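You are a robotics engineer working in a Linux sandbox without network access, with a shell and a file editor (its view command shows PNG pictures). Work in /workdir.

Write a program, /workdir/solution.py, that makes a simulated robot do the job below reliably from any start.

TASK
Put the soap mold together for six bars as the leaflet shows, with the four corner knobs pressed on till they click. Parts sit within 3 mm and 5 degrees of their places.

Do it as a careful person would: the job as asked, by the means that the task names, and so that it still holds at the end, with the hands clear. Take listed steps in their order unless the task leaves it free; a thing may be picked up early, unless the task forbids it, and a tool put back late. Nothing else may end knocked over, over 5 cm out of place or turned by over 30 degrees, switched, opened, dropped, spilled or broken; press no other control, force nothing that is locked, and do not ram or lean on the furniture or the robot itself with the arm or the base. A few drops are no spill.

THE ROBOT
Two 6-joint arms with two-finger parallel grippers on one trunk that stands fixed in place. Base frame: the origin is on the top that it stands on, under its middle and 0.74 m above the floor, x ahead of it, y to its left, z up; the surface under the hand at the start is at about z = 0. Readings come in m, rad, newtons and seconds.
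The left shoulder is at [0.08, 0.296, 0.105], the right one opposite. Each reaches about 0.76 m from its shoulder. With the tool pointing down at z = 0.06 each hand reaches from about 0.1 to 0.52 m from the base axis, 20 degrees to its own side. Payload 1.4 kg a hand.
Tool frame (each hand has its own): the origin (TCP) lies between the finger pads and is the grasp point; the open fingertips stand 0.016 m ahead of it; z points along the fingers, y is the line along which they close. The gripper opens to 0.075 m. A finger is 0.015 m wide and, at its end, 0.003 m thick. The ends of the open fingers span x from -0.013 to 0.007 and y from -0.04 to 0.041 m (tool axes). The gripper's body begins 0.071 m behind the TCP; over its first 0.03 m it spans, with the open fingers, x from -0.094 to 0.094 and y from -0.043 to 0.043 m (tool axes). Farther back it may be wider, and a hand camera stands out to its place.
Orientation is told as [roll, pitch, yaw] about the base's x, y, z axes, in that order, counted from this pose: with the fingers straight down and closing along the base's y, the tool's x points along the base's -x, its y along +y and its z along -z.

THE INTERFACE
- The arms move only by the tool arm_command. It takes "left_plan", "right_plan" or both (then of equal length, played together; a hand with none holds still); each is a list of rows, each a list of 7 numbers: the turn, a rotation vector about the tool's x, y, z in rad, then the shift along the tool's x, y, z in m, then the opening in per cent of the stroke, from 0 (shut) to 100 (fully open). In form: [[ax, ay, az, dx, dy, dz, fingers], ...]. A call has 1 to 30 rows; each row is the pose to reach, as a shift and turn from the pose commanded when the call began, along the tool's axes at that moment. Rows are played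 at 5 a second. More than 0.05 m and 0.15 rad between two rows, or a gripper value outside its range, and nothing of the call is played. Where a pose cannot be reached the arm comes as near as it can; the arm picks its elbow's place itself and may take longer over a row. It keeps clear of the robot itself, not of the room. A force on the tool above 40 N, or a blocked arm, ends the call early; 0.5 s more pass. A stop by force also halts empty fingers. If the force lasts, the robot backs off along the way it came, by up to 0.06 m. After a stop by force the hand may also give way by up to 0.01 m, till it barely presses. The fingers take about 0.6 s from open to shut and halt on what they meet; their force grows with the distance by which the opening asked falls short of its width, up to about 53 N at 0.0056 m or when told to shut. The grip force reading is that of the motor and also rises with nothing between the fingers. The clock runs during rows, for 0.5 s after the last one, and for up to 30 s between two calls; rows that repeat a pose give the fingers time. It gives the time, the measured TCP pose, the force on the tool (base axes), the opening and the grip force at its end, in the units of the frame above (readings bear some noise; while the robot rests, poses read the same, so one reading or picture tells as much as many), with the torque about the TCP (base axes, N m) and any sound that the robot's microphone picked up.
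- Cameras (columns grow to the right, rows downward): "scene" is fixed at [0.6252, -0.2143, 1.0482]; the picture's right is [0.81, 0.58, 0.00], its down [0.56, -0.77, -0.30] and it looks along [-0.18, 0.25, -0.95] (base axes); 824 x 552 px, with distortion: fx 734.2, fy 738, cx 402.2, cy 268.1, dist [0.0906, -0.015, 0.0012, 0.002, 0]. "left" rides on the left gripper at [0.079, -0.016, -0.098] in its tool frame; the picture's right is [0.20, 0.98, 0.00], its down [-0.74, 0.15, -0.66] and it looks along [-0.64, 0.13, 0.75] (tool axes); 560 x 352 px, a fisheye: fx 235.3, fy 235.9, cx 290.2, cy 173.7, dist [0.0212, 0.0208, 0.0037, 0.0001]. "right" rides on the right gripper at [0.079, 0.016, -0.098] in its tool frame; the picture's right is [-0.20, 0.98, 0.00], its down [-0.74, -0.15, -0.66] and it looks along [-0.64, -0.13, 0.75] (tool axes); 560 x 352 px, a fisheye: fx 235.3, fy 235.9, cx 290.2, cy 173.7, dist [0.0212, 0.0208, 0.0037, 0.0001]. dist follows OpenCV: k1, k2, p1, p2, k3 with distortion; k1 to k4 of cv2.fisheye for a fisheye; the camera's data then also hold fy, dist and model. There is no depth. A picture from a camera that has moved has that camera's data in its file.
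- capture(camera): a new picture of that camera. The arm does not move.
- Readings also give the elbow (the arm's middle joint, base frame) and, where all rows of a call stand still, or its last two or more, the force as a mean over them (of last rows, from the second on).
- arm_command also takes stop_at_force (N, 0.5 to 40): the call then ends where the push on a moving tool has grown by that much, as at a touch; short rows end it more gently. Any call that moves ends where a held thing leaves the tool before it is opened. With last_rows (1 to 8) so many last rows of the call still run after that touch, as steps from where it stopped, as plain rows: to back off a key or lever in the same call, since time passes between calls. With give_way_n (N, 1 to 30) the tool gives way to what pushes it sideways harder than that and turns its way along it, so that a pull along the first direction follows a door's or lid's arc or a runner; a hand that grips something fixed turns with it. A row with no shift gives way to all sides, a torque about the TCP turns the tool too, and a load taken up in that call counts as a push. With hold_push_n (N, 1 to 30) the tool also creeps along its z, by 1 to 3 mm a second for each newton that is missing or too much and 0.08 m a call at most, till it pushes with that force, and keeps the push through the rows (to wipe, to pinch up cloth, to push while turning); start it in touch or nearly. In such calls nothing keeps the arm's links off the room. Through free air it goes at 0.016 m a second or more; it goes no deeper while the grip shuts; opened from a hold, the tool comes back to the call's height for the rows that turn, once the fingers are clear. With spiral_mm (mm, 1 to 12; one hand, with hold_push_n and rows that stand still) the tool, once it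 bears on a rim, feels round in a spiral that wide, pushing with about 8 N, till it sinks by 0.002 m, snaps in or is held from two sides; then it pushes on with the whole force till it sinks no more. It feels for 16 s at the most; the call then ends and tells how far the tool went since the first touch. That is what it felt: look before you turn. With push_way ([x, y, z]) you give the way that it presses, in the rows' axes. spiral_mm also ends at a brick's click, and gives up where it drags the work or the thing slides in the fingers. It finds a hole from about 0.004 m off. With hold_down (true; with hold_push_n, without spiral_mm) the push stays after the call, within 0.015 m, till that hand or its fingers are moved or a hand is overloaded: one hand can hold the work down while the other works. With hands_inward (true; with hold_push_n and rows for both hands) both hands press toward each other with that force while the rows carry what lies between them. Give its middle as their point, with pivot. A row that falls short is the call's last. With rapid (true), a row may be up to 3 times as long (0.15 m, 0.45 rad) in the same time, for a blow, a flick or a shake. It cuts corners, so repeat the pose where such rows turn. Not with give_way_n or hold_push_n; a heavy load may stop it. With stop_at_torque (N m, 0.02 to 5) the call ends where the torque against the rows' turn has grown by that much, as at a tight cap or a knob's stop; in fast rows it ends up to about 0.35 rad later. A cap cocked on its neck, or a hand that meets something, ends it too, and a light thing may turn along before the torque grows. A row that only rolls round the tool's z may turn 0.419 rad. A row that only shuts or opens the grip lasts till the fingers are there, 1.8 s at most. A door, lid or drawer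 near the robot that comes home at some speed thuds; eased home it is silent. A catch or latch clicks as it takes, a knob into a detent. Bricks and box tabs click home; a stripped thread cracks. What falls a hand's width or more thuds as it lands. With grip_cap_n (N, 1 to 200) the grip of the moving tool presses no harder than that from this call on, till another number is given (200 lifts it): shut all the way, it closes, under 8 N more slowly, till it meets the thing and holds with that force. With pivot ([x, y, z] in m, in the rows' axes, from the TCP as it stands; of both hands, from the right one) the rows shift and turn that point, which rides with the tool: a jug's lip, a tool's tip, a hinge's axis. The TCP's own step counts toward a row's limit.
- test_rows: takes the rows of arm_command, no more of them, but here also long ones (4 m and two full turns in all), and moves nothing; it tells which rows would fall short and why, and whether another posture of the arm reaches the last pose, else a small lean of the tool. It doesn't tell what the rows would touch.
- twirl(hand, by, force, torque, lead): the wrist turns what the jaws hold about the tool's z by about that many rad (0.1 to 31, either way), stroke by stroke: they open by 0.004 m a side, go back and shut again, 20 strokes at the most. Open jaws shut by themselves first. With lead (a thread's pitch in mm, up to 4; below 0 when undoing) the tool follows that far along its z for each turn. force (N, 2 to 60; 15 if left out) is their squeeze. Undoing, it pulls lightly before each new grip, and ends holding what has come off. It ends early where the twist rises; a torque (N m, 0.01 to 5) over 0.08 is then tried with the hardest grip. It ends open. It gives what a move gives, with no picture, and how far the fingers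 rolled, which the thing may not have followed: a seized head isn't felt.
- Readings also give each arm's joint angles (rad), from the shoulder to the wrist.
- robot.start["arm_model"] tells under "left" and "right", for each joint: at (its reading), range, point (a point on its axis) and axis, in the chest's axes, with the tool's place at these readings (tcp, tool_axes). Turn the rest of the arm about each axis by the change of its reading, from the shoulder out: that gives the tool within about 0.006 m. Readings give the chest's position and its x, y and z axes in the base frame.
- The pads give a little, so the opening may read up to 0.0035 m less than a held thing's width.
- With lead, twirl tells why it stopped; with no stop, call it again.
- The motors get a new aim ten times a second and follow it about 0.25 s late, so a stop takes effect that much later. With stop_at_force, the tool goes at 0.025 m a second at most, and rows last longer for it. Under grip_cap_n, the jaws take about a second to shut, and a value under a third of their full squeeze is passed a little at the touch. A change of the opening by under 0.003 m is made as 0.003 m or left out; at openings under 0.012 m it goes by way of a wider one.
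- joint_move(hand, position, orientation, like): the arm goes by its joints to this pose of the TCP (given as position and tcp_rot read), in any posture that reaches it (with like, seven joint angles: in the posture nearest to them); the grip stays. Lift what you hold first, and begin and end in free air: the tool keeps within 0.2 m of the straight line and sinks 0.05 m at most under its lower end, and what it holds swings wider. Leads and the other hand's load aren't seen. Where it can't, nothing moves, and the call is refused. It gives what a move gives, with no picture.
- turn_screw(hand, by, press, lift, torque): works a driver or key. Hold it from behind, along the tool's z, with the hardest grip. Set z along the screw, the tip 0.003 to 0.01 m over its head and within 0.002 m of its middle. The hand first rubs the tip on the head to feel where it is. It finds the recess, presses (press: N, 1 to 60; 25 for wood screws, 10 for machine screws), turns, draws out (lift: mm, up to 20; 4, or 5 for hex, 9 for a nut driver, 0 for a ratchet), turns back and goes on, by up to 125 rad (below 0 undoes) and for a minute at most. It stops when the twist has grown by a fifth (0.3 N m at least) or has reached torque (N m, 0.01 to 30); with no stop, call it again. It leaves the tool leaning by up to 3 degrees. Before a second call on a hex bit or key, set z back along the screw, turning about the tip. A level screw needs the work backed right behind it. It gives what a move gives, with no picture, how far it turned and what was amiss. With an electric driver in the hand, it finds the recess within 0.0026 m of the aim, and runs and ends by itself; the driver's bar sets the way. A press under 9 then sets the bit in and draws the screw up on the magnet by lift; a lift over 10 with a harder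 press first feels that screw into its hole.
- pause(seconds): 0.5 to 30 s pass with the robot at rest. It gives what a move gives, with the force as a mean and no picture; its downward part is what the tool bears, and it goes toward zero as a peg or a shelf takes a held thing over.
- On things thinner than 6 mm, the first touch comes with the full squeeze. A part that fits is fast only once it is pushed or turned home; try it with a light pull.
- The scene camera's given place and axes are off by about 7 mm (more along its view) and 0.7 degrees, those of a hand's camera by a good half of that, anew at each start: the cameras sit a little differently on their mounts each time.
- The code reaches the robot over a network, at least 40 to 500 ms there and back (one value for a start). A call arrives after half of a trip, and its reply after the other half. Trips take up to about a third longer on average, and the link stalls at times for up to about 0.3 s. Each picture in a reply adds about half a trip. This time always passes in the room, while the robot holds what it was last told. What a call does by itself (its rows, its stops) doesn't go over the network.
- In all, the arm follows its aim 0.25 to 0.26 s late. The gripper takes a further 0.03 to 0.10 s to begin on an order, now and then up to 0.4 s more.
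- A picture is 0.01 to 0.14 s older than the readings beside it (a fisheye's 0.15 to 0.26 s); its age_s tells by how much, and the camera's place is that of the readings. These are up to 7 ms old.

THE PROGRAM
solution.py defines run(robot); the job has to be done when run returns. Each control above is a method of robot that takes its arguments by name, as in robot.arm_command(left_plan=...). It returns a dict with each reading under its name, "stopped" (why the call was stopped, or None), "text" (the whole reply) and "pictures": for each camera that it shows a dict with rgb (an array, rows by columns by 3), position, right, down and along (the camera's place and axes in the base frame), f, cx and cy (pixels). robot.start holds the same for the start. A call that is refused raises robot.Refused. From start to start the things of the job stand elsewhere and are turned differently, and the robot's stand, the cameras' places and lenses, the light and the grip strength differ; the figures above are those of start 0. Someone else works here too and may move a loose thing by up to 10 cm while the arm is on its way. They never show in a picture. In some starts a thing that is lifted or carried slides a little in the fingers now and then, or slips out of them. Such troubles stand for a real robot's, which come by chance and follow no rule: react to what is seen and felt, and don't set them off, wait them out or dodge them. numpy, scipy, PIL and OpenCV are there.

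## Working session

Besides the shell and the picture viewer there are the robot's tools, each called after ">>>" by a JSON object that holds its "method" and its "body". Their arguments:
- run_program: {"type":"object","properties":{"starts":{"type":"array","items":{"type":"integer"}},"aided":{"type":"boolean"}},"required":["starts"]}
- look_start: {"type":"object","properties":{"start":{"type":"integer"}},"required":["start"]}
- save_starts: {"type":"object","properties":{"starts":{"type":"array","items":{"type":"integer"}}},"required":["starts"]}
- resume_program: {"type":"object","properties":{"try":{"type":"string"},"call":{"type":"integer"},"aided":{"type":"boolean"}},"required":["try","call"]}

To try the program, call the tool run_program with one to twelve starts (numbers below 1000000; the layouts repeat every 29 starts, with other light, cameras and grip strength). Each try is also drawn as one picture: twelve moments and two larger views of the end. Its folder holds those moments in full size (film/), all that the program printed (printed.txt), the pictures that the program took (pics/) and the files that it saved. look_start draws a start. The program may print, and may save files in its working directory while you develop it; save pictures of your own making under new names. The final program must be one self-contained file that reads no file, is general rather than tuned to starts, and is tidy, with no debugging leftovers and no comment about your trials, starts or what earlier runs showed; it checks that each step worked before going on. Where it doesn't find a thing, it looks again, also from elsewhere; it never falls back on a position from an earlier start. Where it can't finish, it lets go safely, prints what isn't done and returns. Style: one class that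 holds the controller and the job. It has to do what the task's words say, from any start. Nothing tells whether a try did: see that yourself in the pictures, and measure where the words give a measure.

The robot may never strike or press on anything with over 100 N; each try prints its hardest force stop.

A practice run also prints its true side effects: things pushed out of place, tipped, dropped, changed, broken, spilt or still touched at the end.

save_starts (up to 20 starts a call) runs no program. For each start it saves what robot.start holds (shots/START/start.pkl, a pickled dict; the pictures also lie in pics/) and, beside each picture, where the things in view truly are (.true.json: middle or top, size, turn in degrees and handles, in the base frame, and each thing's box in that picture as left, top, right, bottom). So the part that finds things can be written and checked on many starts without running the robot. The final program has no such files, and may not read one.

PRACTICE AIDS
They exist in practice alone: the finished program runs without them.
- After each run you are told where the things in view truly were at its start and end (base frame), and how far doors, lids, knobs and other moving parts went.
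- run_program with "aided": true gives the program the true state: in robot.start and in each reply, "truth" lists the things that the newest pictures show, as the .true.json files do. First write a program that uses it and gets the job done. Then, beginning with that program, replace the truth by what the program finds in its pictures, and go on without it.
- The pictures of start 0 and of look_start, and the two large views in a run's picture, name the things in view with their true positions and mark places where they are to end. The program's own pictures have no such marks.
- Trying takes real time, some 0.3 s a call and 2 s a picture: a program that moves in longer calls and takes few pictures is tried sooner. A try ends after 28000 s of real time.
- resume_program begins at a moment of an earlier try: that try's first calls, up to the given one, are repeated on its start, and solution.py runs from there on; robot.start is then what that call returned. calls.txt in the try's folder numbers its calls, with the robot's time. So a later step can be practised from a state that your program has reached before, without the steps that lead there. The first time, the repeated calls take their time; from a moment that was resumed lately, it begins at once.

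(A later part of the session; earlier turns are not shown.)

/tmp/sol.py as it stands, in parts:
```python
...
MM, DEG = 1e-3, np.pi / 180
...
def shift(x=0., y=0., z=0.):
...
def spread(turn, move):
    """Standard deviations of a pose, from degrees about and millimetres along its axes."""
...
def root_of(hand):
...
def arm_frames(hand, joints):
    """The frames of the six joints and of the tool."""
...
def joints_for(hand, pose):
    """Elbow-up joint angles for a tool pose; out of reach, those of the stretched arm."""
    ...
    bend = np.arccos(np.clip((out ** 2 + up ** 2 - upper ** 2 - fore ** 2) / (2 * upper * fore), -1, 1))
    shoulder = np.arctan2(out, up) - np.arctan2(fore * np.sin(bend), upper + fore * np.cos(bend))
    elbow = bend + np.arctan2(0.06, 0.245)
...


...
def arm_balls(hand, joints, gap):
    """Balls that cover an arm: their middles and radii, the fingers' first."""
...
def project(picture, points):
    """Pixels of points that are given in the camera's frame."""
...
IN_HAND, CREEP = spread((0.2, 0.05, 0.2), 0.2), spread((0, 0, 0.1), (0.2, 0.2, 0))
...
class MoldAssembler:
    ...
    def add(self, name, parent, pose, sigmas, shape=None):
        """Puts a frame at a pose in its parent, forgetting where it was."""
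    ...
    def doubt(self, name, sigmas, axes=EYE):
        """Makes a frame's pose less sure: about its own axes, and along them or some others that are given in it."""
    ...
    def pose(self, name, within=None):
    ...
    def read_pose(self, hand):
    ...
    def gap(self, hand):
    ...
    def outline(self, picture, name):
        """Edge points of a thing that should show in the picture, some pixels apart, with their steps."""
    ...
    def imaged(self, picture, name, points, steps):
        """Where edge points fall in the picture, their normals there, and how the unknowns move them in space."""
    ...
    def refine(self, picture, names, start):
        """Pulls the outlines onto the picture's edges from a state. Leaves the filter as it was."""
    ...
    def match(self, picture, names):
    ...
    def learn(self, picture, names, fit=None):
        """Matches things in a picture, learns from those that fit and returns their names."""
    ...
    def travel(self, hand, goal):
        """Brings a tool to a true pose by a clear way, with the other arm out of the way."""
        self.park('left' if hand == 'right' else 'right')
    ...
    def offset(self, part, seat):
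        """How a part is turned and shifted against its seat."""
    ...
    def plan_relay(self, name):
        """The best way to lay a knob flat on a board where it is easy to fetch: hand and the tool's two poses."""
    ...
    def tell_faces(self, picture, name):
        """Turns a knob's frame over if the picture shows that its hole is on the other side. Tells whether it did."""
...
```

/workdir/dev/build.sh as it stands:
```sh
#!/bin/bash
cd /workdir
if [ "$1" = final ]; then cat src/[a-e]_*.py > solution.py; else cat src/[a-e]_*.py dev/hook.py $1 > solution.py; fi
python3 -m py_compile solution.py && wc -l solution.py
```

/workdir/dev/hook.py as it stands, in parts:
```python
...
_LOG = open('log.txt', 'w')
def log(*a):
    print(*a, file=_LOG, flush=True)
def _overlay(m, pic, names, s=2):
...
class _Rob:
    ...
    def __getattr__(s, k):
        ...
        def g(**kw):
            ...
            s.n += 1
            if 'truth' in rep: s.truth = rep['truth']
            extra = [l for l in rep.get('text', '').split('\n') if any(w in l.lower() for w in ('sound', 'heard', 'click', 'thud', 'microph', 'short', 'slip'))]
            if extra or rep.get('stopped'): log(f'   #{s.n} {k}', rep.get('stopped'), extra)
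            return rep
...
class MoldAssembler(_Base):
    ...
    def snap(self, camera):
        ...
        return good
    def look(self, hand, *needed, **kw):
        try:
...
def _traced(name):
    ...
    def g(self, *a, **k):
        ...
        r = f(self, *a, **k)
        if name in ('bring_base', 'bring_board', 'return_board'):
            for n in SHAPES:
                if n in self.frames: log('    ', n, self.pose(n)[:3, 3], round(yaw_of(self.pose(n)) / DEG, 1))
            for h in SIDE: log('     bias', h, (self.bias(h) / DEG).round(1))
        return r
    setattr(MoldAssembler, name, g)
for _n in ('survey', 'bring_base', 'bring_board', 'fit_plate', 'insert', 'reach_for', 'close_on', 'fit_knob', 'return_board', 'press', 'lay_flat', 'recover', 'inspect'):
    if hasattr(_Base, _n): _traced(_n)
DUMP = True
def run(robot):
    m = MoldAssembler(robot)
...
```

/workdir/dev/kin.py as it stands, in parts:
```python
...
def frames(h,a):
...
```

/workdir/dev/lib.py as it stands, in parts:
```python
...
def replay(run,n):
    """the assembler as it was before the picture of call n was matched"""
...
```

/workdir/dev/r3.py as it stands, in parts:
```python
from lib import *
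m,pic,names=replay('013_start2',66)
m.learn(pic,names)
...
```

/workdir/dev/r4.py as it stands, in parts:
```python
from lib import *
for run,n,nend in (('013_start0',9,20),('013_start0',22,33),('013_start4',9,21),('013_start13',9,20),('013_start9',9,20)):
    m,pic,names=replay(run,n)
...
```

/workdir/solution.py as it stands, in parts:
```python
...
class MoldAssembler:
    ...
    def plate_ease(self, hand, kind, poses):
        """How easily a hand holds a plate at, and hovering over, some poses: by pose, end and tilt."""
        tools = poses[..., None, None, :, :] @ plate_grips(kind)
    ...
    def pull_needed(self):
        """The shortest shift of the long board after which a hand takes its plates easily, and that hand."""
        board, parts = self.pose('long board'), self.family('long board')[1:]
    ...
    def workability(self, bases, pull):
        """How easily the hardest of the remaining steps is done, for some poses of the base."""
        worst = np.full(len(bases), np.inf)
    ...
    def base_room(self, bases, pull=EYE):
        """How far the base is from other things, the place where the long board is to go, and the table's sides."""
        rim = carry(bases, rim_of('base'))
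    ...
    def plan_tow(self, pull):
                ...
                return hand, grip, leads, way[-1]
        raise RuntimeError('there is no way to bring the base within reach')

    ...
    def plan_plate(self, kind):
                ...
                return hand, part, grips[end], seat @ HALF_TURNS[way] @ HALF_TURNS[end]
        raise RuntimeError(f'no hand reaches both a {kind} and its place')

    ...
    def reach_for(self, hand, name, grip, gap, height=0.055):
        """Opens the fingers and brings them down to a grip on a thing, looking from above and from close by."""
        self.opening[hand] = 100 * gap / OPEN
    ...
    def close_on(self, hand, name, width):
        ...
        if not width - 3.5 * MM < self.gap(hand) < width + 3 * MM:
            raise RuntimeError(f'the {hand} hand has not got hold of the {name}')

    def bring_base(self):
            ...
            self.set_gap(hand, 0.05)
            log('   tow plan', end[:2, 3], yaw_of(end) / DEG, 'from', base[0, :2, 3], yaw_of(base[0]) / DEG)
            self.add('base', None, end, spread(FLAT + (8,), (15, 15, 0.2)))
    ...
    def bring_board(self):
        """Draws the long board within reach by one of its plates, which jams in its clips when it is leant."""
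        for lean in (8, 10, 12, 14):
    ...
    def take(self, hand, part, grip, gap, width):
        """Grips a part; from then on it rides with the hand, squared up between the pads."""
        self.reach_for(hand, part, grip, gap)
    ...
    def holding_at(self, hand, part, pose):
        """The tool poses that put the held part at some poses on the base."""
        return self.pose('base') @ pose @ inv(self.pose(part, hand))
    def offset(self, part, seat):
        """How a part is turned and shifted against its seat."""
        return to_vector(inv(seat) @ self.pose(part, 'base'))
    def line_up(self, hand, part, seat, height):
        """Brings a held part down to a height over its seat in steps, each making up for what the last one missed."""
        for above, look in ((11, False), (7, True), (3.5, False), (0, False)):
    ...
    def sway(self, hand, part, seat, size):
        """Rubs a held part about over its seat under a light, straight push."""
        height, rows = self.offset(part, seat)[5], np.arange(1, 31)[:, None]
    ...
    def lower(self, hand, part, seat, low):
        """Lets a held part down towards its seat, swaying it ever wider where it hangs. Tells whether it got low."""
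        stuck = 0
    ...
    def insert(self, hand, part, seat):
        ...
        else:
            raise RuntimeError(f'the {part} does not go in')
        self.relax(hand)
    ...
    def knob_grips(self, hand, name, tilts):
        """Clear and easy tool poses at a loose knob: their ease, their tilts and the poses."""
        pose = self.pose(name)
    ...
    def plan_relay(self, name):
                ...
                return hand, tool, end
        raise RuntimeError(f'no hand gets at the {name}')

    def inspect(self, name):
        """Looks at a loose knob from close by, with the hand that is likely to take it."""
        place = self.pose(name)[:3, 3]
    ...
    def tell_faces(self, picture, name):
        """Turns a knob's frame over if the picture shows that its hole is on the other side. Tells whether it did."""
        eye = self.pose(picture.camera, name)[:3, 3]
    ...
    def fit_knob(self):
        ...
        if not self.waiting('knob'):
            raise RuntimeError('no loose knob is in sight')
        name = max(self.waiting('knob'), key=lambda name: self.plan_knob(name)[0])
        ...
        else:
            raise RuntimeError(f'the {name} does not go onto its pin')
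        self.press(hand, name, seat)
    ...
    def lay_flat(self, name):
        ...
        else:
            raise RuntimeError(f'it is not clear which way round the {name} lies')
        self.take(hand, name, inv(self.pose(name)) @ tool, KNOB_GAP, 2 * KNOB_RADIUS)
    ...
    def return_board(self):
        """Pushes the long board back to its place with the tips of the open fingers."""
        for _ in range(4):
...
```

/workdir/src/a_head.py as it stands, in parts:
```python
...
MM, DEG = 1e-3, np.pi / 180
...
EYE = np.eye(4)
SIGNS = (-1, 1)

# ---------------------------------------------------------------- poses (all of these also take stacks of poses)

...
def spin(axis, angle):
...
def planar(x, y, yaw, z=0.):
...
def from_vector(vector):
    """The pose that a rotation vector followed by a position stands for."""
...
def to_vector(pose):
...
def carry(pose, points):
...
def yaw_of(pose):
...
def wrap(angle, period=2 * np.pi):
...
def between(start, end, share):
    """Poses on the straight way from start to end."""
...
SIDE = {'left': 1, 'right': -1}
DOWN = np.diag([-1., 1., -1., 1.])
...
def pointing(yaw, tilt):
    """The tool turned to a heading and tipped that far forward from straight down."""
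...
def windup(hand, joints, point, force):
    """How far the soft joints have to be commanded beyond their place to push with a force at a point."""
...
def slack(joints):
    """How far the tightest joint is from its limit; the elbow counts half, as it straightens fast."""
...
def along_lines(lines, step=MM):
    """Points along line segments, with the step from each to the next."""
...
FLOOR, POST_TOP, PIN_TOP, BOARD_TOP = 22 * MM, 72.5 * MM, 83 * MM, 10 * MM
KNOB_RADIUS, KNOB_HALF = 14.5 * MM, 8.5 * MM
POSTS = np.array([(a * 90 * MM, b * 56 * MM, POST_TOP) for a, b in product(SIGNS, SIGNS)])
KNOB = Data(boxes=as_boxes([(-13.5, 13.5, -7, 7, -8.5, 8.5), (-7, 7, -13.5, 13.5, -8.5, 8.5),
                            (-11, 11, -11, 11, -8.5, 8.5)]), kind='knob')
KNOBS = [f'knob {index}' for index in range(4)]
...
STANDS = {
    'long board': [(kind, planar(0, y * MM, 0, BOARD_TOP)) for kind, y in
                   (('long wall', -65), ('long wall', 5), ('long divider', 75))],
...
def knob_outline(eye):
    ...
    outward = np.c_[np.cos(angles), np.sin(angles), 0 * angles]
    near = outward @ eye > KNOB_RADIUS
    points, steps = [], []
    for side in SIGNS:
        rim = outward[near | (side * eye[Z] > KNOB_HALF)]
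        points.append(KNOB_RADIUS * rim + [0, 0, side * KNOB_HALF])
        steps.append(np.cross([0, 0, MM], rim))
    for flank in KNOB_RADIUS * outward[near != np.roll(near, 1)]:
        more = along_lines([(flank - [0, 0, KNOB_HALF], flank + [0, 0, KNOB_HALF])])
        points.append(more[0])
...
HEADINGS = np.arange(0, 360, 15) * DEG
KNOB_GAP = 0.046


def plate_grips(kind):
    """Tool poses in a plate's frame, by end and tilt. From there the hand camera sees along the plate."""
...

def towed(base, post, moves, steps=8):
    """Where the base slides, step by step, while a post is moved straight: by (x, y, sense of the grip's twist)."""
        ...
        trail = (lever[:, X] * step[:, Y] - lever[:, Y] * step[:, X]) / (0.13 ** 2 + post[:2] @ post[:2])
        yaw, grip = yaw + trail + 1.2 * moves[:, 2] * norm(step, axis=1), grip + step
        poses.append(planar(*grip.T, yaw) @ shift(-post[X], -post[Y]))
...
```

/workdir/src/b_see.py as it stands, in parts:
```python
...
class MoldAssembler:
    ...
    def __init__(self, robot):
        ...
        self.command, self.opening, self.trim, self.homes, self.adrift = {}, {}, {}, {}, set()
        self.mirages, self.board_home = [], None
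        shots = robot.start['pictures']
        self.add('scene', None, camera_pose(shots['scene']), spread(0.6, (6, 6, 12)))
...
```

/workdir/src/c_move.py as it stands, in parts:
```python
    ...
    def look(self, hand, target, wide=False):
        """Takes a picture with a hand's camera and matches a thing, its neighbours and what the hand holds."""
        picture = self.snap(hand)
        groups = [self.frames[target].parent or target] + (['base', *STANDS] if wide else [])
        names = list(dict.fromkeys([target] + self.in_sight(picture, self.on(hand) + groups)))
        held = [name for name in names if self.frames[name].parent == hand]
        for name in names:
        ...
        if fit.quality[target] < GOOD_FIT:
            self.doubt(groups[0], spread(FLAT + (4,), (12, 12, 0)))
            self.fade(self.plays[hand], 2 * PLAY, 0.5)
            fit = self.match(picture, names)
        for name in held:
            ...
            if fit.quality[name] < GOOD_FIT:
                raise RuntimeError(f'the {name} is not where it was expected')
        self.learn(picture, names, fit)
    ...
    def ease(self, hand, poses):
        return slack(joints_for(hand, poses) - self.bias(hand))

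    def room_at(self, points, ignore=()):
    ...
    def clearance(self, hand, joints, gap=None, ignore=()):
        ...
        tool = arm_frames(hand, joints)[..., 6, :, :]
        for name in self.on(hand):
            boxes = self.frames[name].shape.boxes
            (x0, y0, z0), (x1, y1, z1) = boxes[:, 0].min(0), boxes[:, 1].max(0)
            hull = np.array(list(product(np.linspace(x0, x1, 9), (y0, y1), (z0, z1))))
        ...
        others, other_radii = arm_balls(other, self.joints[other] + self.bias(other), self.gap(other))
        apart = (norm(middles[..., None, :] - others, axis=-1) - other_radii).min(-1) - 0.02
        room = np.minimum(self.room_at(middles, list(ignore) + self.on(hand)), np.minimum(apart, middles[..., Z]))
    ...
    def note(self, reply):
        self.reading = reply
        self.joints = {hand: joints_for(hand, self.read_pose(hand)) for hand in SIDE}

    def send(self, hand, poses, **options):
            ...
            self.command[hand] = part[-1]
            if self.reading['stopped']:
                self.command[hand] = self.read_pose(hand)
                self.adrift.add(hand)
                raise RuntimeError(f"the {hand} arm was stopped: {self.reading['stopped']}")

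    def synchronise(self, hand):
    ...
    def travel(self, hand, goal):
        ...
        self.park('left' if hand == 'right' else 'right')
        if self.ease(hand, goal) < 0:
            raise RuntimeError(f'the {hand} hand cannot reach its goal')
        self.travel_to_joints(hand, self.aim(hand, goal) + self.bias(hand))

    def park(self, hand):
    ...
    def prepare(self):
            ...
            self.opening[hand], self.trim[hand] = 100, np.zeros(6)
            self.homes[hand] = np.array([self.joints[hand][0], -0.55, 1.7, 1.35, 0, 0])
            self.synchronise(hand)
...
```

```bash
cd /workdir && export OMP_NUM_THREADS=1 OPENBLAS_NUM_THREADS=1; grep -h "out of reach" runs/*/log.txt | cut -c1-200 | sort | uniq -c | head -20; cat > dev/r5.py <<'E'
from lib import *
for run,n,hand in (('013_start13',180,'right'),('013_start13',182,'right'),('013_start13',184,'right'),('013_start9',63,'left'),('013_start9',59,'right'),('013_start9',57,'right'),('013_start13',89,'right'),('013_start13',93,'right'),('013_start13',97,'right')):
    m,pic,names=replay(run,n)
    other='left' if hand=='right' else 'right'
    j=m.joints[hand];mid,rad=arm_balls(hand,j,m.gap(hand));om,orad=arm_balls(other,m.joints[other],m.gap(other))
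    d=norm(mid[:,None]-om,axis=2)-rad[:,None]-orad
    trunk=norm(mid[:,:2],axis=1)-rad-0.05
    sh=np.maximum(norm(mid[:,:2]-root_of(other)[:2],axis=1)-0.05,mid[:,2]-0.15)-rad
    print(run,n,hand,'tcp',m.read_pose(hand)[:3,3],j,'other arm',d.min().round(3),np.unravel_index(d.argmin(),d.shape),'trunk',trunk.min().round(3),trunk.argmin(),mid[trunk.argmin()],'shoulder',sh.min().round(3),sh.argmin(),'cmd',m.command[hand][:3,3], m.joints[other])
E
python3 dev/r5.py; ls runs/013_start9/state_0[56]*
```

```text
      1    #178 arm_command None ['right hand out of reach, approached as far as the arm can: row 27 (row 27: the arm would meet the other arm; short by 0.007 m and 0.017 rad)']
      1    #179 arm_command None ['right hand out of reach, approached as far as the arm can: row 1 (row 1: the arm would meet the other arm; short by 0.018 m and 0.052 rad)']
      1    #62 arm_command None ["left hand out of reach, approached as far as the arm can: row 25 (row 25: the arm would meet the robot's body; short by 0.006 m and 0.017 rad)"]
013_start13 180 right tcp [0.202 0.133 0.131] [ 1.201  0.62   0.984  1.308 -0.371 -1.062] other arm 0.037 (np.int64(18), np.int64(4)) trunk 0.074 28 [ 0.145 -0.081  0.373] shoulder 0.111 18 cmd [0.114 0.186 0.077] [-0.188 -0.556  1.712  1.345  0.015  0.02 ]
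013_start13 182 right tcp [0.204 0.131 0.144] [ 1.191  0.618  0.935  1.351 -0.381 -1.069] other arm 0.031 (np.int64(18), np.int64(6)) trunk 0.077 28 [ 0.146 -0.085  0.376] shoulder 0.116 18 cmd [0.118 0.184 0.09 ] [-0.188 -0.556  1.713  1.345  0.015  0.02 ]
013_start13 184 right tcp [0.204 0.132 0.115] [ 1.191  0.604  1.074  1.234 -0.381 -1.069] other arm 0.044 (np.int64(18), np.int64(2)) trunk 0.076 28 [ 0.147 -0.081  0.371] shoulder 0.115 18 cmd [0.118 0.184 0.065] [-0.188 -0.556  1.713  1.345  0.015  0.02 ]
runs/013_start9/state_050.pkl
runs/013_start9/state_053.pkl
runs/013_start9/state_055.pkl
runs/013_start9/state_057.pkl
runs/013_start9/state_059.pkl
runs/013_start9/state_064.pklTraceback (most recent call last):
  File "/workdir/dev/r5.py", line 3, in <module>
    m,pic,names=replay(run,n)
                ~~~~~~^^^^^^^
  File "/workdir/dev/lib.py", line 21, in replay
    m=MoldAssembler.__new__(MoldAssembler);m.__dict__.update(pickle.load(open(f'{d}/state_{n:03d}.pkl','rb')))
                                                                         ~~~~^^^^^^^^^^^^^^^^^^^^^^^^^^^^^^^
FileNotFoundError: [Errno 2] No such file or directory: '/workdir/runs/013_start9/state_063.pkl'
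```

```bash
cd /workdir && export OMP_NUM_THREADS=1 OPENBLAS_NUM_THREADS=1; sed -i "s/('013_start9',63,/('013_start9',64,/" dev/r5.py; python3 dev/r5.py | tail -6; cat dev/t7.py; cat > dev/r6.py <<'E'
from lib import *
for q in ([0,-0.55,1.7,1.35,0,0],[0,-0.6,1.3,1.35,0,0],[0,-0.7,1.2,1.45,0,0],[0,-0.8,1.3,1.45,0,0]):
    F=arm_frames('left',np.array(q));print(q,F[6,:3,3],F[2,:3,3],F[3,:3,3])
E
python3 dev/r6.py
```

```text
013_start9 64 left tcp [0.153 0.075 0.104] [-1.431 -0.04   1.973  1.318 -0.62  -1.619] other arm 0.267 (np.int64(26), np.int64(22)) trunk -0.024 22 [0.034 0.034 0.138] shoulder 0.253 26 cmd [0.088 0.05  0.063] [-0.004 -0.549  1.7    1.347 -0.013 -0.011]
013_start9 59 right tcp [0.097 0.049 0.071] [ 1.325  0.401  1.568  1.347 -0.531 -1.959] other arm 0.146 (np.int64(26), np.int64(8)) trunk 0.007 19 [0.082 0.02  0.18 ] shoulder 0.155 18 cmd [0.097 0.05  0.069] [-0.012 -0.553  1.706  1.349  0.003 -0.001]
013_start9 57 right tcp [0.1   0.041 0.077] [ 1.45   0.228  1.747  0.927 -0.041 -0.126] other arm 0.154 (np.int64(19), np.int64(31)) trunk 0.008 21 [0.077 0.04  0.164] shoulder 0.132 19 cmd [0.099 0.043 0.076] [-0.012 -0.553  1.706  1.349  0.003 -0.001]
013_start13 89 right tcp [0.094 0.086 0.07 ] [ 1.244  0.471  1.544  1.21  -0.819 -1.758] other arm 0.099 (np.int64(26), np.int64(8)) trunk 0.036 19 [0.1   0.055 0.179] shoulder 0.125 7 cmd [0.095 0.086 0.069] [-0.191 -0.554  1.711  1.346  0.012  0.016]
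013_start13 93 right tcp [0.083 0.08  0.068] [1.453 0.429 1.51  1.21  0.133 1.608] other arm 0.123 (np.int64(26), np.int64(8)) trunk 0.013 29 [ 0.091 -0.039  0.358] shoulder 0.123 21 cmd [0.083 0.079 0.066] [-0.191 -0.555  1.712  1.345  0.012  0.016]
013_start13 97 right tcp [0.09  0.079 0.054] [1.436 0.434 1.559 1.151 0.136 1.605] other arm 0.12 (np.int64(26), np.int64(8)) trunk 0.017 29 [ 0.096 -0.037  0.35 ] shoulder 0.125 21 cmd [0.09  0.079 0.055] [-0.191 -0.555  1.712  1.345  0.012  0.016]
from t5 import *
for n in map(int,sys.argv[1:]):
    r,m,pic,off=world(n);m.mirages=[];m.spot_knobs(pic)
    for h in SIDE: m.joints[h]=np.array([m.joints[h][0],-0.55,1.7,1.35,0,0])
    if m.pose('base')[0,3]>0.44 and m.pose('short board')[1,3]<0.3: m.add('base',None,planar(0.43,-0.17,-60*DEG),spread(0,0))
    K=[x for x in r.true if 'knob' in x['name']]
    for name in m.waiting('knob'):
        x=min(K,key=lambda x:norm(m.pose(name)[:2,3]-off[:2]-x['centre'][:2]));c=np.array(x['centre'])+off
        rests=[p for p,s in m.knob_rests(c) if abs(np.arccos(p[2,2])/DEG-x['tilt'])<15 and abs(p[2,3]-c[2])<0.004]
        if not rests: print(n,name,'no rest',x);continue
        m.add(name,None,rests[n%len(rests)],spread(0,0))
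    for name in m.waiting('knob'):
        t=time.time();merit,hand,tool,end=m.plan_knob(name);o=f'{n} {name} {m.pose(name)[:3,3]} t{np.arccos(m.pose(name)[2,2])/DEG:.0f} direct {merit:.2f} {hand}'
        if merit>0.03: o+=f' tilt {np.arcsin(-tool[2,0])/DEG:.0f}'
        else:
            try:
                hand,tool,end=m.plan_relay(name);k=end@inv(tool)@m.pose(name)
                o+=f' relay {hand} {np.arcsin(-tool[2,0])/DEG:.0f}->{np.arcsin(-end[2,0])/DEG:.0f} lean {np.arccos(min(1,k[2,2]))/DEG:.0f} at {k[:3,3]}'
            except RuntimeError as e: o+=str(e)
        print(o,f'{time.time()-t:.1f}s',flush=True)
[0, -0.55, 1.7, 1.35, 0, 0] [0.25  0.3   0.266] [-0.058  0.3    0.33 ] [0.141 0.3   0.485]
[0, -0.6, 1.3, 1.35, 0, 0] [0.236 0.3   0.399] [-0.069  0.3    0.323] [0.043 0.3   0.549]
[0, -0.7, 1.2, 1.45, 0, 0] [0.182 0.3   0.421] [-0.09   0.3    0.307] [-0.025  0.3    0.551]
[0, -0.8, 1.3, 1.45, 0, 0] [0.162 0.3   0.403] [-0.109  0.3    0.289] [-0.045  0.3    0.533]
```

```bash
cd /workdir && export OMP_NUM_THREADS=1 OPENBLAS_NUM_THREADS=1; cat > dev/r7.py <<'E'
from lib import *
m,pic,names=replay('013_start9',59)
fit=m.match(pic,names);m.learn(pic,names,fit);print(m.tell_faces(pic,'knob 2'))
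hand,tool,end=m.plan_relay('knob 2');print(hand,tool[:3,3],joints_for(hand,tool))
m.joints['right']=m.homes['right']
def send(hand,poses,**k):
    for i,p in enumerate(poses):
        j=joints_for(hand,p);mid,rad=arm_balls(hand,j,0.046);tr=norm(mid[:,:2],axis=1)-rad-0.05
        if i>15: print(i+1,p[:3,3],j,tr.min().round(3),tr.argmin(),mid[tr.argmin()])
m.send=send
m.travel(hand,shift(z=0.04)@tool)
E
python3 dev/r7.py; python3 - <<'E'
import cv2
im=cv2.imread('/workdir/runs/013_start9/pics/'+sorted(__import__('os').listdir('/workdir/runs/013_start9/pics'))[-5])
print(sorted(__import__('os').listdir('/workdir/runs/013_start9/pics'))[-6:])
cv2.imwrite('/workdir/dev/m.png',cv2.resize(im[:330,:480],None,fx=2.2,fy=2.2,interpolation=cv2.INTER_CUBIC))
E
```

```text
     face 0.6 22.036968 [-0.65 -0.11  0.76]
True
left [0.088 0.05  0.023] [-1.794  0.178  2.143  1.127 -0.736 -2.01 ]
17 [0.207 0.118 0.144] [-1.022 -0.176  1.898  1.316 -0.415 -1.14 ] 0.053 22 [0.096 0.08  0.202]
18 [0.199 0.11  0.137] [-1.081 -0.154  1.909  1.314 -0.44  -1.207] 0.041 22 [0.088 0.071 0.193]
19 [0.191 0.102 0.13 ] [-1.141 -0.132  1.921  1.312 -0.465 -1.273] 0.029 22 [0.079 0.062 0.184]
20 [0.183 0.095 0.124] [-1.2   -0.109  1.932  1.31  -0.489 -1.34 ] 0.016 22 [0.07  0.055 0.174]
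21 [0.174 0.088 0.117] [-1.259 -0.087  1.943  1.308 -0.514 -1.407] 0.004 22 [0.06  0.048 0.164]
22 [0.165 0.082 0.11 ] [-1.319 -0.065  1.954  1.306 -0.539 -1.474] -0.007 22 [0.049 0.041 0.154]
23 [0.156 0.076 0.103] [-1.378 -0.043  1.966  1.304 -0.563 -1.541] -0.019 22 [0.039 0.036 0.144]
24 [0.147 0.071 0.097] [-1.438 -0.021  1.977  1.302 -0.588 -1.608] -0.03 22 [0.028 0.032 0.134]
25 [0.137 0.067 0.091] [-1.497  0.001  1.988  1.3   -0.612 -1.675] -0.039 22 [0.017 0.028 0.124]
26 [0.128 0.062 0.085] [-1.556  0.024  2.     1.298 -0.637 -1.742] -0.046 22 [0.006 0.025 0.114]
27 [0.118 0.059 0.079] [-1.616  0.046  2.011  1.296 -0.662 -1.809] -0.048 22 [-0.005  0.023  0.105]
28 [0.108 0.056 0.073] [-1.675  0.068  2.022  1.294 -0.686 -1.876] -0.055 26 [0.031 0.021 0.299]
29 [0.098 0.053 0.068] [-1.734  0.09   2.033  1.292 -0.711 -1.943] -0.068 26 [0.014 0.02  0.29 ]
30 [0.088 0.05  0.063] [-1.794  0.112  2.045  1.29  -0.736 -2.01 ] -0.071 26 [-0.003  0.02   0.282]
31 [0.088 0.05  0.063] [-1.794  0.112  2.045  1.29  -0.736 -2.01 ] -0.071 26 [-0.003  0.02   0.282]
32 [0.088 0.05  0.063] [-1.794  0.112  2.045  1.29  -0.736 -2.01 ] -0.071 26 [-0.003  0.02   0.282]
['081_scene.json', '081_scene.png', '082_left.json', '082_left.png', '083_right.json', '083_right.png']
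```

View /workdir/dev/m.png

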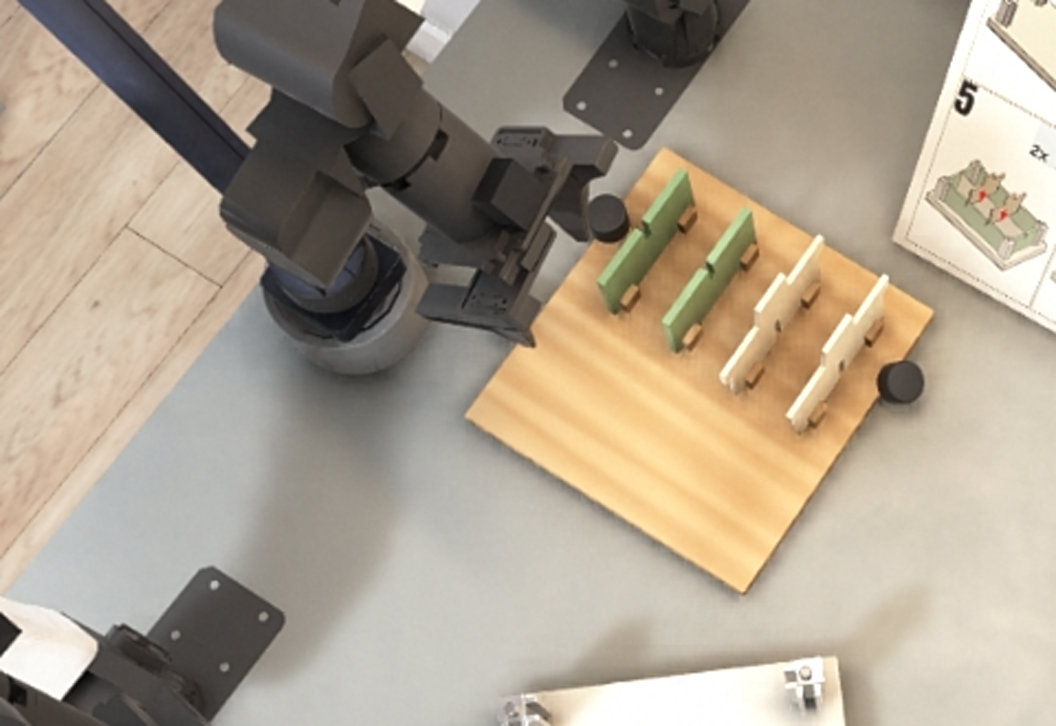

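```bash
cd /workdir && export OMP_NUM_THREADS=1 OPENBLAS_NUM_THREADS=1; grep -h -A12 "corner knob" shots/13/pics/000_scene.true.json | tr -d ' \n' | cut -c1-600; echo; cat > dev/r8.py <<'E'
from lib import *
ims=[]
for run,n,name in (('013_start13',83,'knob 1'),('013_start13',141,'knob 2'),('013_start2',55,'knob 3'),('013_start9',53,'knob 0'),('013_start13',57,'knob 1'),('013_start13',124,'knob 2'),('013_start2',38,'knob 3'),('013_start9',36,'knob 0')):
    m,pic,names=replay(run,n)
    if m.frames[name].parent=='base':
        m.add(name,'base',m.frames[name].rest,spread(0,0))
        m.doubt('base',CREEP);m.learn(pic,[x for x in names if x!=name])
    else: m.learn(pic,names)
    c=project(pic,m.pose(name,pic.camera)[:3,3]).astype(int);s=5;w=42
    g=np.uint8(255*(pic.rgb[:,:,::-1]/255)**0.6)
    im=cv2.resize(g,None,fx=s,fy=s,interpolation=cv2.INTER_CUBIC)
    for k,nn in enumerate((name,'base')):
        p,st=m.outline(pic,nn)
        for u in m.imaged(pic,nn,p,st).pixels: cv2.circle(im,(int((u[0]+.5)*s),int((u[1]+.5)*s)),1,[(0,0,255),(255,0,0)][k],-1)
    ims.append(im[(c[1]-w+8)*s:(c[1]+w+8)*s,(c[0]-w+6)*s:(c[0]+w-6)*s])
    print(run,n,(inv(m.pose(name,pic.camera))[:3,3]))
cv2.imwrite('/workdir/dev/m.png',np.vstack([np.hstack(ims[:4]),np.hstack(ims[4:])]))
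E
python3 dev/r8.py
```

```text
{"time_s":0.0,"things":[{"name":"soapmoldbase","centre":[0.48,0.008,0.042],"size":[0.22,0.152,0.083],"yaw":-106.0,"tilt":0,"foot_top_z":[0.0,0.083],"box":[383,243,540,429]},{"name":"longmoldwall","centre":[0.758,0.029,0.035],"size":[0.166,0.006,0.05],"yaw":9.0,"tilt":0,"foot_top_z":[0.01,0.06],"box":[557,172,640,260]},{"name":"shortmoldwall","centre":[0.153,0.138,0.035],"size":[0.098,0.006,0.05],"yaw":90.0,"tilt":0,"foot_top_z":[0.01,0.06],"box":[182,356,232,427]},{"name":"crossdivider","centre":[0.257,0.138,0.045],"size":[0.118,0.004,0.07],"yaw":90.0,"tilt":0,"foot_top_z":[0.01,0.08],"box":[2

013_start13 83 [-0.071 -0.083  0.127]
013_start13 141 [-0.071 -0.091  0.119]
013_start2 55 [-0.101 -0.046  0.121]
013_start9 53 [-0.04  -0.094  0.126]
013_start13 57 [-0.072 -0.085  0.091]
013_start13 124 [-0.073 -0.093  0.083]
013_start2 38 [-0.102 -0.046  0.086]
013_start9 36 [-0.042 -0.097  0.092]
```

View /workdir/dev/m.png

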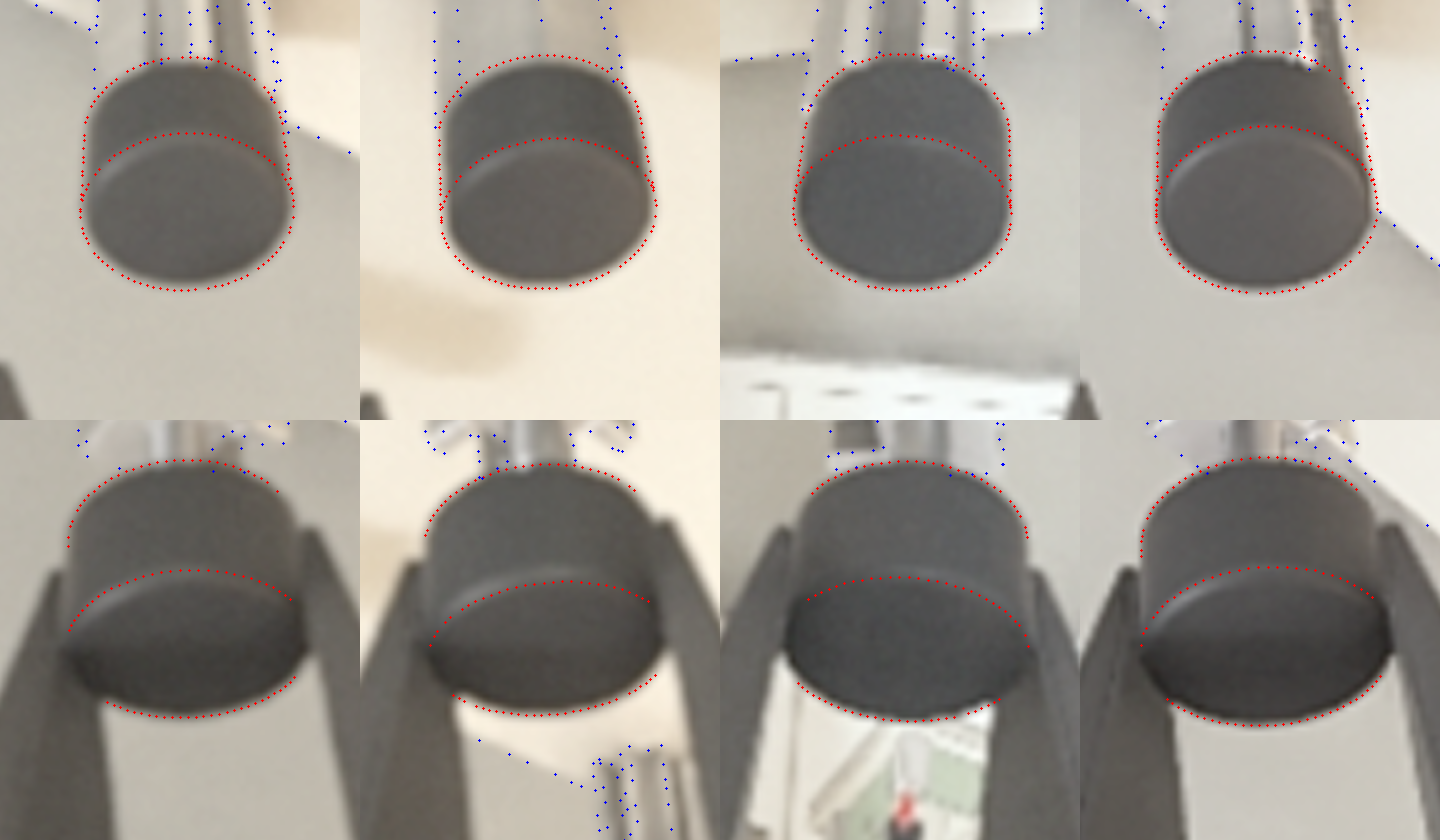

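```bash
cd /workdir && export OMP_NUM_THREADS=1 OPENBLAS_NUM_THREADS=1; cat > dev/r9.py <<'E'
from lib import *
import lib
cases=[]
for run,n,name in (('013_start13',83,'knob 1'),('013_start13',141,'knob 2'),('013_start13',175,'knob 3'),('013_start2',55,'knob 3'),('013_start9',53,'knob 0')):
    m,pic,names=replay(run,n)
    m.doubt('base',CREEP);m.learn(pic,[x for x in names if x!=name]);cases.append((m,pic,name))
for R,H in ((14.5,8.5),(14.2,8.2),(14.0,8.2),(14.2,8.0),(14.0,8.0),(14.1,7.8),(13.8,8.0)):
    lib.KNOB_RADIUS,lib.KNOB_HALF=R*MM,H*MM
    o=[]
    for m,pic,name in cases:
        m.add(name,'base',m.frames[name].rest,spread(0.1,3))
        fit=m.refine(pic,[name],m.state);st=m.state;m.state=fit.state
        eye=inv(m.pose(name,pic.camera))[:3,3];d=m.offset(name,m.frames[name].rest)[3:]/MM;m.state=st
        u=eye/norm(eye);o.append([d@u,d@np.cross(u,np.cross([0,0,1],u))/norm(u[:2]),d@np.cross([0,0,1],u)/norm(u[:2]),fit.quality[name]])
    print(R,H,np.mean(o,0),np.std(o,0))
E
python3 dev/r9.py
```

```text
14.5 8.5 [-3.791  0.033  0.02   0.878] [0.431 0.224 0.129 0.029]
14.2 8.2 [-0.37   0.09   0.016  0.889] [0.431 0.235 0.125 0.027]
14.0 8.2 [1.388 0.056 0.018 0.883] [0.409 0.234 0.129 0.026]
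14.2 8.0 [0.276 0.134 0.016 0.897] [0.465 0.237 0.117 0.023]
14.0 8.0 [2.025 0.107 0.017 0.894] [0.447 0.235 0.12  0.025]
14.1 7.8 [1.821 0.159 0.012 0.898] [0.451 0.235 0.119 0.022]
13.8 8.0 [3.788 0.075 0.019 0.887] [0.427 0.235 0.126 0.026]
```

```bash
cd /workdir && python3 - <<'E'
import re
def sub(path, old, new, count=1):
    s=open(path).read()
    assert s.count(old)>=1, (path, old)
    open(path,'w').write(s.replace(old,new,count))
A,B,C,D=('src/a_head.py','src/b_see.py','src/c_move.py','src/d_job.py')
# knob outline with rounded rims
sub(A,'''    near = outward @ eye > KNOB_RADIUS
    points, steps = [], []
    for side in SIGNS:
        rim = outward[near | (side * eye[Z] > KNOB_HALF)]
        points.append(KNOB_RADIUS * rim + [0, 0, side * KNOB_HALF])
        steps.append(np.cross([0, 0, MM], rim))
    for flank in KNOB_RADIUS * outward[near != np.roll(near, 1)]:
        more = along_lines([(flank - [0, 0, KNOB_HALF], flank + [0, 0, KNOB_HALF])])''',
'''    radius, half = KNOB_RADIUS - 0.3 * MM, KNOB_HALF - 0.4 * MM  # its rims are rounded
    near = outward @ eye > radius
    points, steps = [], []
    for side in SIGNS:
        rim = outward[near | (side * eye[Z] > half)]
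        points.append(radius * rim + [0, 0, side * half])
        steps.append(np.cross([0, 0, MM], rim))
    for flank in radius * outward[near != np.roll(near, 1)]:
        more = along_lines([(flank - [0, 0, half], flank + [0, 0, half])])''')
sub(A,'''def towed(base, post, moves, steps=8):''','''def towed(base, post, moves, swing=1.1, steps=8):''')
sub(A,'''yaw + trail + 1.2 * moves[:, 2] * norm(step, axis=1), grip + step''','''yaw + swing * (trail + 1.4 * moves[:, 2] * norm(step, axis=1)), grip + step''')
sub(B,'''        self.mirages, self.board_home = [], None
''','''        self.barred, self.mirages, self.heard = {hand: [] for hand in SIDE}, [], ''
        self.board_home, self.tows, self.setbacks = None, 0, 0
''')
sub(C,'''        picture = self.snap(hand)
        groups = [self.frames[target].parent or target] + (['base', *STANDS] if wide else [])
        names = list(dict.fromkeys([target] + self.in_sight(picture, self.on(hand) + groups)))
''','''        def named(groups):
            return list(dict.fromkeys([target] + self.in_sight(picture, self.on(hand) + groups)))

        picture, group = self.snap(hand), self.frames[target].parent or target
        names = named([group, 'base', *STANDS] if wide else [group])
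''')
sub(C,'''            self.doubt(groups[0], spread(FLAT + (4,), (12, 12, 0)))
            self.fade(self.plays[hand], 2 * PLAY, 0.5)
''','''            self.doubt(group, spread(FLAT + (4,), (12, 12, 0)))
            self.fade(self.plays[hand], 2 * PLAY, 0.5)
            names = named([group, 'base', *STANDS])
''')
sub(C,'''        return slack(joints_for(hand, poses) - self.bias(hand))
''','''        """How far an arm is from its limits, and from postures that it was not let into, at some true tool poses."""
        joints = joints_for(hand, poses) - self.bias(hand)
        return np.min([slack(joints)] + [2 * abs(joints - barred).max(-1) - 0.4 for barred in self.barred[hand]], 0)
''')
sub(C,'''        for name in self.on(hand):
            boxes = self.frames[name].shape.boxes
''','''        for name in set(self.on(hand)) - set(ignore):
            boxes = self.frames[name].shape.boxes
''')
sub(C,'''- other_radii).min(-1) - 0.02''','''- other_radii).min(-1) - 0.04''')
sub(C,'''        self.reading = reply
''','''        self.reading = reply
        self.heard += ' '.join(line for line in reply['text'].splitlines() if line.startswith('heard'))
''')
sub(C,'''            if self.reading['stopped']:
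                self.command[hand] = self.read_pose(hand)
                self.adrift.add(hand)
                raise RuntimeError(f"the {hand} arm was stopped: {self.reading['stopped']}")
''','''            if 'would meet' in self.reading['text']:
                self.barred[hand].append(joints_for(hand, poses[-1]))
            if self.reading['stopped'] or 'would meet' in self.reading['text']:
                self.command[hand], self.trim[hand] = self.read_pose(hand), np.zeros(6)
                self.adrift.add(hand)
                raise RuntimeError(f"the {hand} arm was stopped: {self.reading['stopped'] or 'the robot is in its way'}")
''')
sub(C,'''        if self.ease(hand, goal) < 0:
            raise RuntimeError(f'the {hand} hand cannot reach its goal')
        self.travel_to_joints(hand, self.aim(hand, goal) + self.bias(hand))
''','''        end = self.aim(hand, goal) + self.bias(hand)
        if self.ease(hand, goal) < 0 or self.clearance(hand, end, self.opening[hand] * OPEN / 100) < -2 * MM:
            raise RuntimeError(f'the {hand} hand cannot reach its goal')
        self.travel_to_joints(hand, end)
        if norm((self.pose(hand) - goal)[:3, 3]) > 0.02:
            self.adrift.add(hand)
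            raise RuntimeError(f'the {hand} hand has not arrived')
''')
sub(C,'''-0.55, 1.7, 1.35, 0, 0])''','''-0.55, 1.4, 1.35, 0, 0])''')
E
cat > src/d_job.py <<'E'

    # ------------------------------------------------------------ planning

    def waiting(self, kind):
        """The parts of a kind that are not in the mold yet."""
        return [name for name in self.things() if name.startswith(kind) and self.frames[name].parent != 'base']

    def free_seats(self, kind):
        taken = [self.frames[name].rest[:3, 3] for name in self.on('base') if name.startswith(kind)]
        return [seat for seat in SEATS[kind] if all(norm(seat[:3, 3] - place) > 0.01 for place in taken)]

    def ranked(self, options):
        """Options, which begin with their merit, from the best on. After setbacks chance has a growing say."""
        whims = 0.03 * self.setbacks * self.random.random(len(options))
        return [options[index] for index in np.argsort(-whims - [option[0] for option in options])]

    def hover_ease(self, hand, tools, height=HOVER):
        return np.minimum(self.ease(hand, tools), self.ease(hand, shift(z=height) @ tools))

    def plate_ease(self, hand, kind, poses):
        """How easily a hand holds a plate at, and hovering over, some poses: by pose, end and tilt."""
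        return self.hover_ease(hand, poses[..., None, None, :, :] @ plate_grips(kind)) - 0.1 * abs(TILTS - 35 * DEG)

    def pull_needed(self):
        """The shortest shift of the long board after which a hand takes its plates easily, and that hand."""
        board, parts = self.pose('long board'), self.family('long board')[1:]
        hand = min(SIDE, key=lambda hand: norm(root_of(hand) - board[:3, 3]))
        if not parts:
            return EYE, hand
        inward = yaw_of(board) if (root_of(hand) - board[:3, 3]) @ board[:3, X] > 0 else yaw_of(board) + np.pi
        length, heading = mesh(np.arange(0, 0.2, 0.01), np.arange(-25, 26, 5) * DEG).T
        moves = shift(length * np.cos(inward + heading), length * np.sin(inward + heading))
        ease = np.min([self.plate_ease(hand, part[:-2], moves @ self.pose(part))[..., TILTS < 46 * DEG].max((1, 2))
                       for part in parts], 0)
        if ease[0] > COMFORT / 2:
            return EYE, hand
        room = self.room_at(carry(moves @ board, rim_of('long board')), self.family('long board') + self.family('base'))
        merit = np.minimum(ease, 0.8 * COMFORT) - 0.3 * length + 8 * np.minimum(room.min(1), 0.025)
        return moves[(merit - 0.01 * abs(heading)).argmax()], hand

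    def workability(self, bases, pull):
        """How easily the hardest of the remaining steps is done, for some poses of the base."""
        eases = []
        for kind in PLATES:
            parts = [(pull if self.frames[name].parent == 'long board' else EYE) @ self.pose(name)
                     for name in self.waiting(kind) if self.frames[name].parent in STANDS]
            fetch = {hand: self.plate_ease(hand, kind, np.array(parts)).max(1).min(0) if parts else 1 for hand in SIDE}
            eases += [np.max([np.minimum(self.plate_ease(hand, kind, bases @ seat), fetch[hand]) for hand in SIDE],
                             (0, 2, 3)) for seat in self.free_seats(kind)]
        for hand in SIDE:
            for part in set(self.on(hand)) - set(KNOBS):
                seats = np.concatenate([seat @ HALF_TURNS for seat in self.free_seats(part[:-2])])
                eases.append(self.hover_ease(hand, bases[:, None] @ seats @ inv(self.pose(part, hand))).max(1))
        for seat in self.free_seats('knob'):
            tops = (bases @ seat)[:, :3, 3] + [0, 0, 0.03]
            eases.append(np.max([self.ease(hand, pinching(tops, heading_to(hand, tops), 25 * DEG)) for hand in SIDE], 0))
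        return np.min(eases, 0)

    def base_room(self, bases, pull=EYE):
        """How far the base is from other things, the place where the long board is to go, and the table's sides."""
        rim = carry(bases, rim_of('base'))
        board = distance_to(SHAPES['long board'].boxes[:1], carry(inv(pull @ self.pose('long board')), rim))
        room = np.minimum(self.room_at(rim, ['base'] + self.on('base')), np.minimum(board, 0.355 - abs(rim[..., Y])))
        return room.min(-1)

    def base_is_handy(self, pull):
        """Whether the base can stay where it is. The demands fall with each tow, and once the work has begun."""
        base = self.pose('base')[None]
        demand = 0.06 if self.on('base') else max(COMFORT - 0.03 * (self.tows + 1), 0.06)
        return self.workability(base, pull)[0] > demand and (pull is EYE or self.base_room(base, pull)[0] > 0.008)

    def handles(self):
        """Where the base can be towed by: a point on it, the tool's headings there and the width to grip."""
        walls = [self.frames[name].rest for name in self.on('base') if 'wall' in name]
        if walls:
            return [(wall[:3, 3] + [0, 0, 0.042], yaw_of(wall @ HALF_TURNS), 6 * MM) for wall in walls]
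        return [((post - 2 * MM * np.sign(post)) * [1, 1, 0] + [0, 0, 0.057], HEADINGS[::6], 24 * MM) for post in POSTS]

    def plan_tow(self, pull):
        """The tow that brings the base nearest to a good place: hand, grip, its width, the way and its likely end."""
        base = self.pose('base')
        places = mesh(np.arange(0.24, 0.6, 0.02), np.arange(-0.26, 0.3, 0.02), np.arange(0, 180, 10) * DEG)
        places = places[piecewise(lambda some: self.base_room(planar(*some.T), pull), places) > 0.025]
        merit = piecewise(lambda some: self.workability(planar(*some.T), pull), places)
        places = places[merit >= min(merit.max() - 0.03, COMFORT + 0.03)]
        moves = mesh(np.arange(-0.3, 0.31, 0.025), np.arange(-0.3, 0.31, 0.025), (-1, 0, 1))
        moves = moves[(norm(moves[:, :2], axis=1) > 0.02) & (norm(moves[:, :2], axis=1) < 0.31)]

        def miss(ends):
            off = np.hypot(norm(ends[:, None, :2, 3] - places[:, :2], axis=2),
                           0.25 * wrap(yaw_of(ends)[:, None] - places[:, 2], np.pi))
            return np.sort(off, 1)[:, :6].mean(1)

        def crowding(point, moves):
            return sum(np.maximum(0.015 - self.base_room(towed(base, point, moves, swing)), 0).max(1)
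                       for swing in (0.8, 1.15, 1.5))

        options = []
        for handle in self.handles():
            ways = towed(base, handle[0], moves)
            costs = piecewise(miss, ways[:, -1]) + 0.05 * norm(moves[:, :2], axis=1) + 0.01 * abs(moves[:, 2])
            some = np.argsort(costs)[:400]
            costs = costs[some] + 2 * piecewise(lambda few: crowding(handle[0], few), moves[some], 100)
            options += [(-cost, handle, way, twist) for cost, way, twist in zip(costs, ways[some], moves[some, 2])]
        for _, handle, way, twist in sorted(options, key=lambda option: -option[0]):
            about = shift(*handle[0])
            leads = way @ about @ spin(Z, twist * np.minimum(np.arange(1, len(way) + 1) * 10, 22) * DEG) @ inv(about)
            hand, grip = self.tow_grip(handle, leads)
            if hand:
                return hand, grip, handle[2], leads, way[-1]
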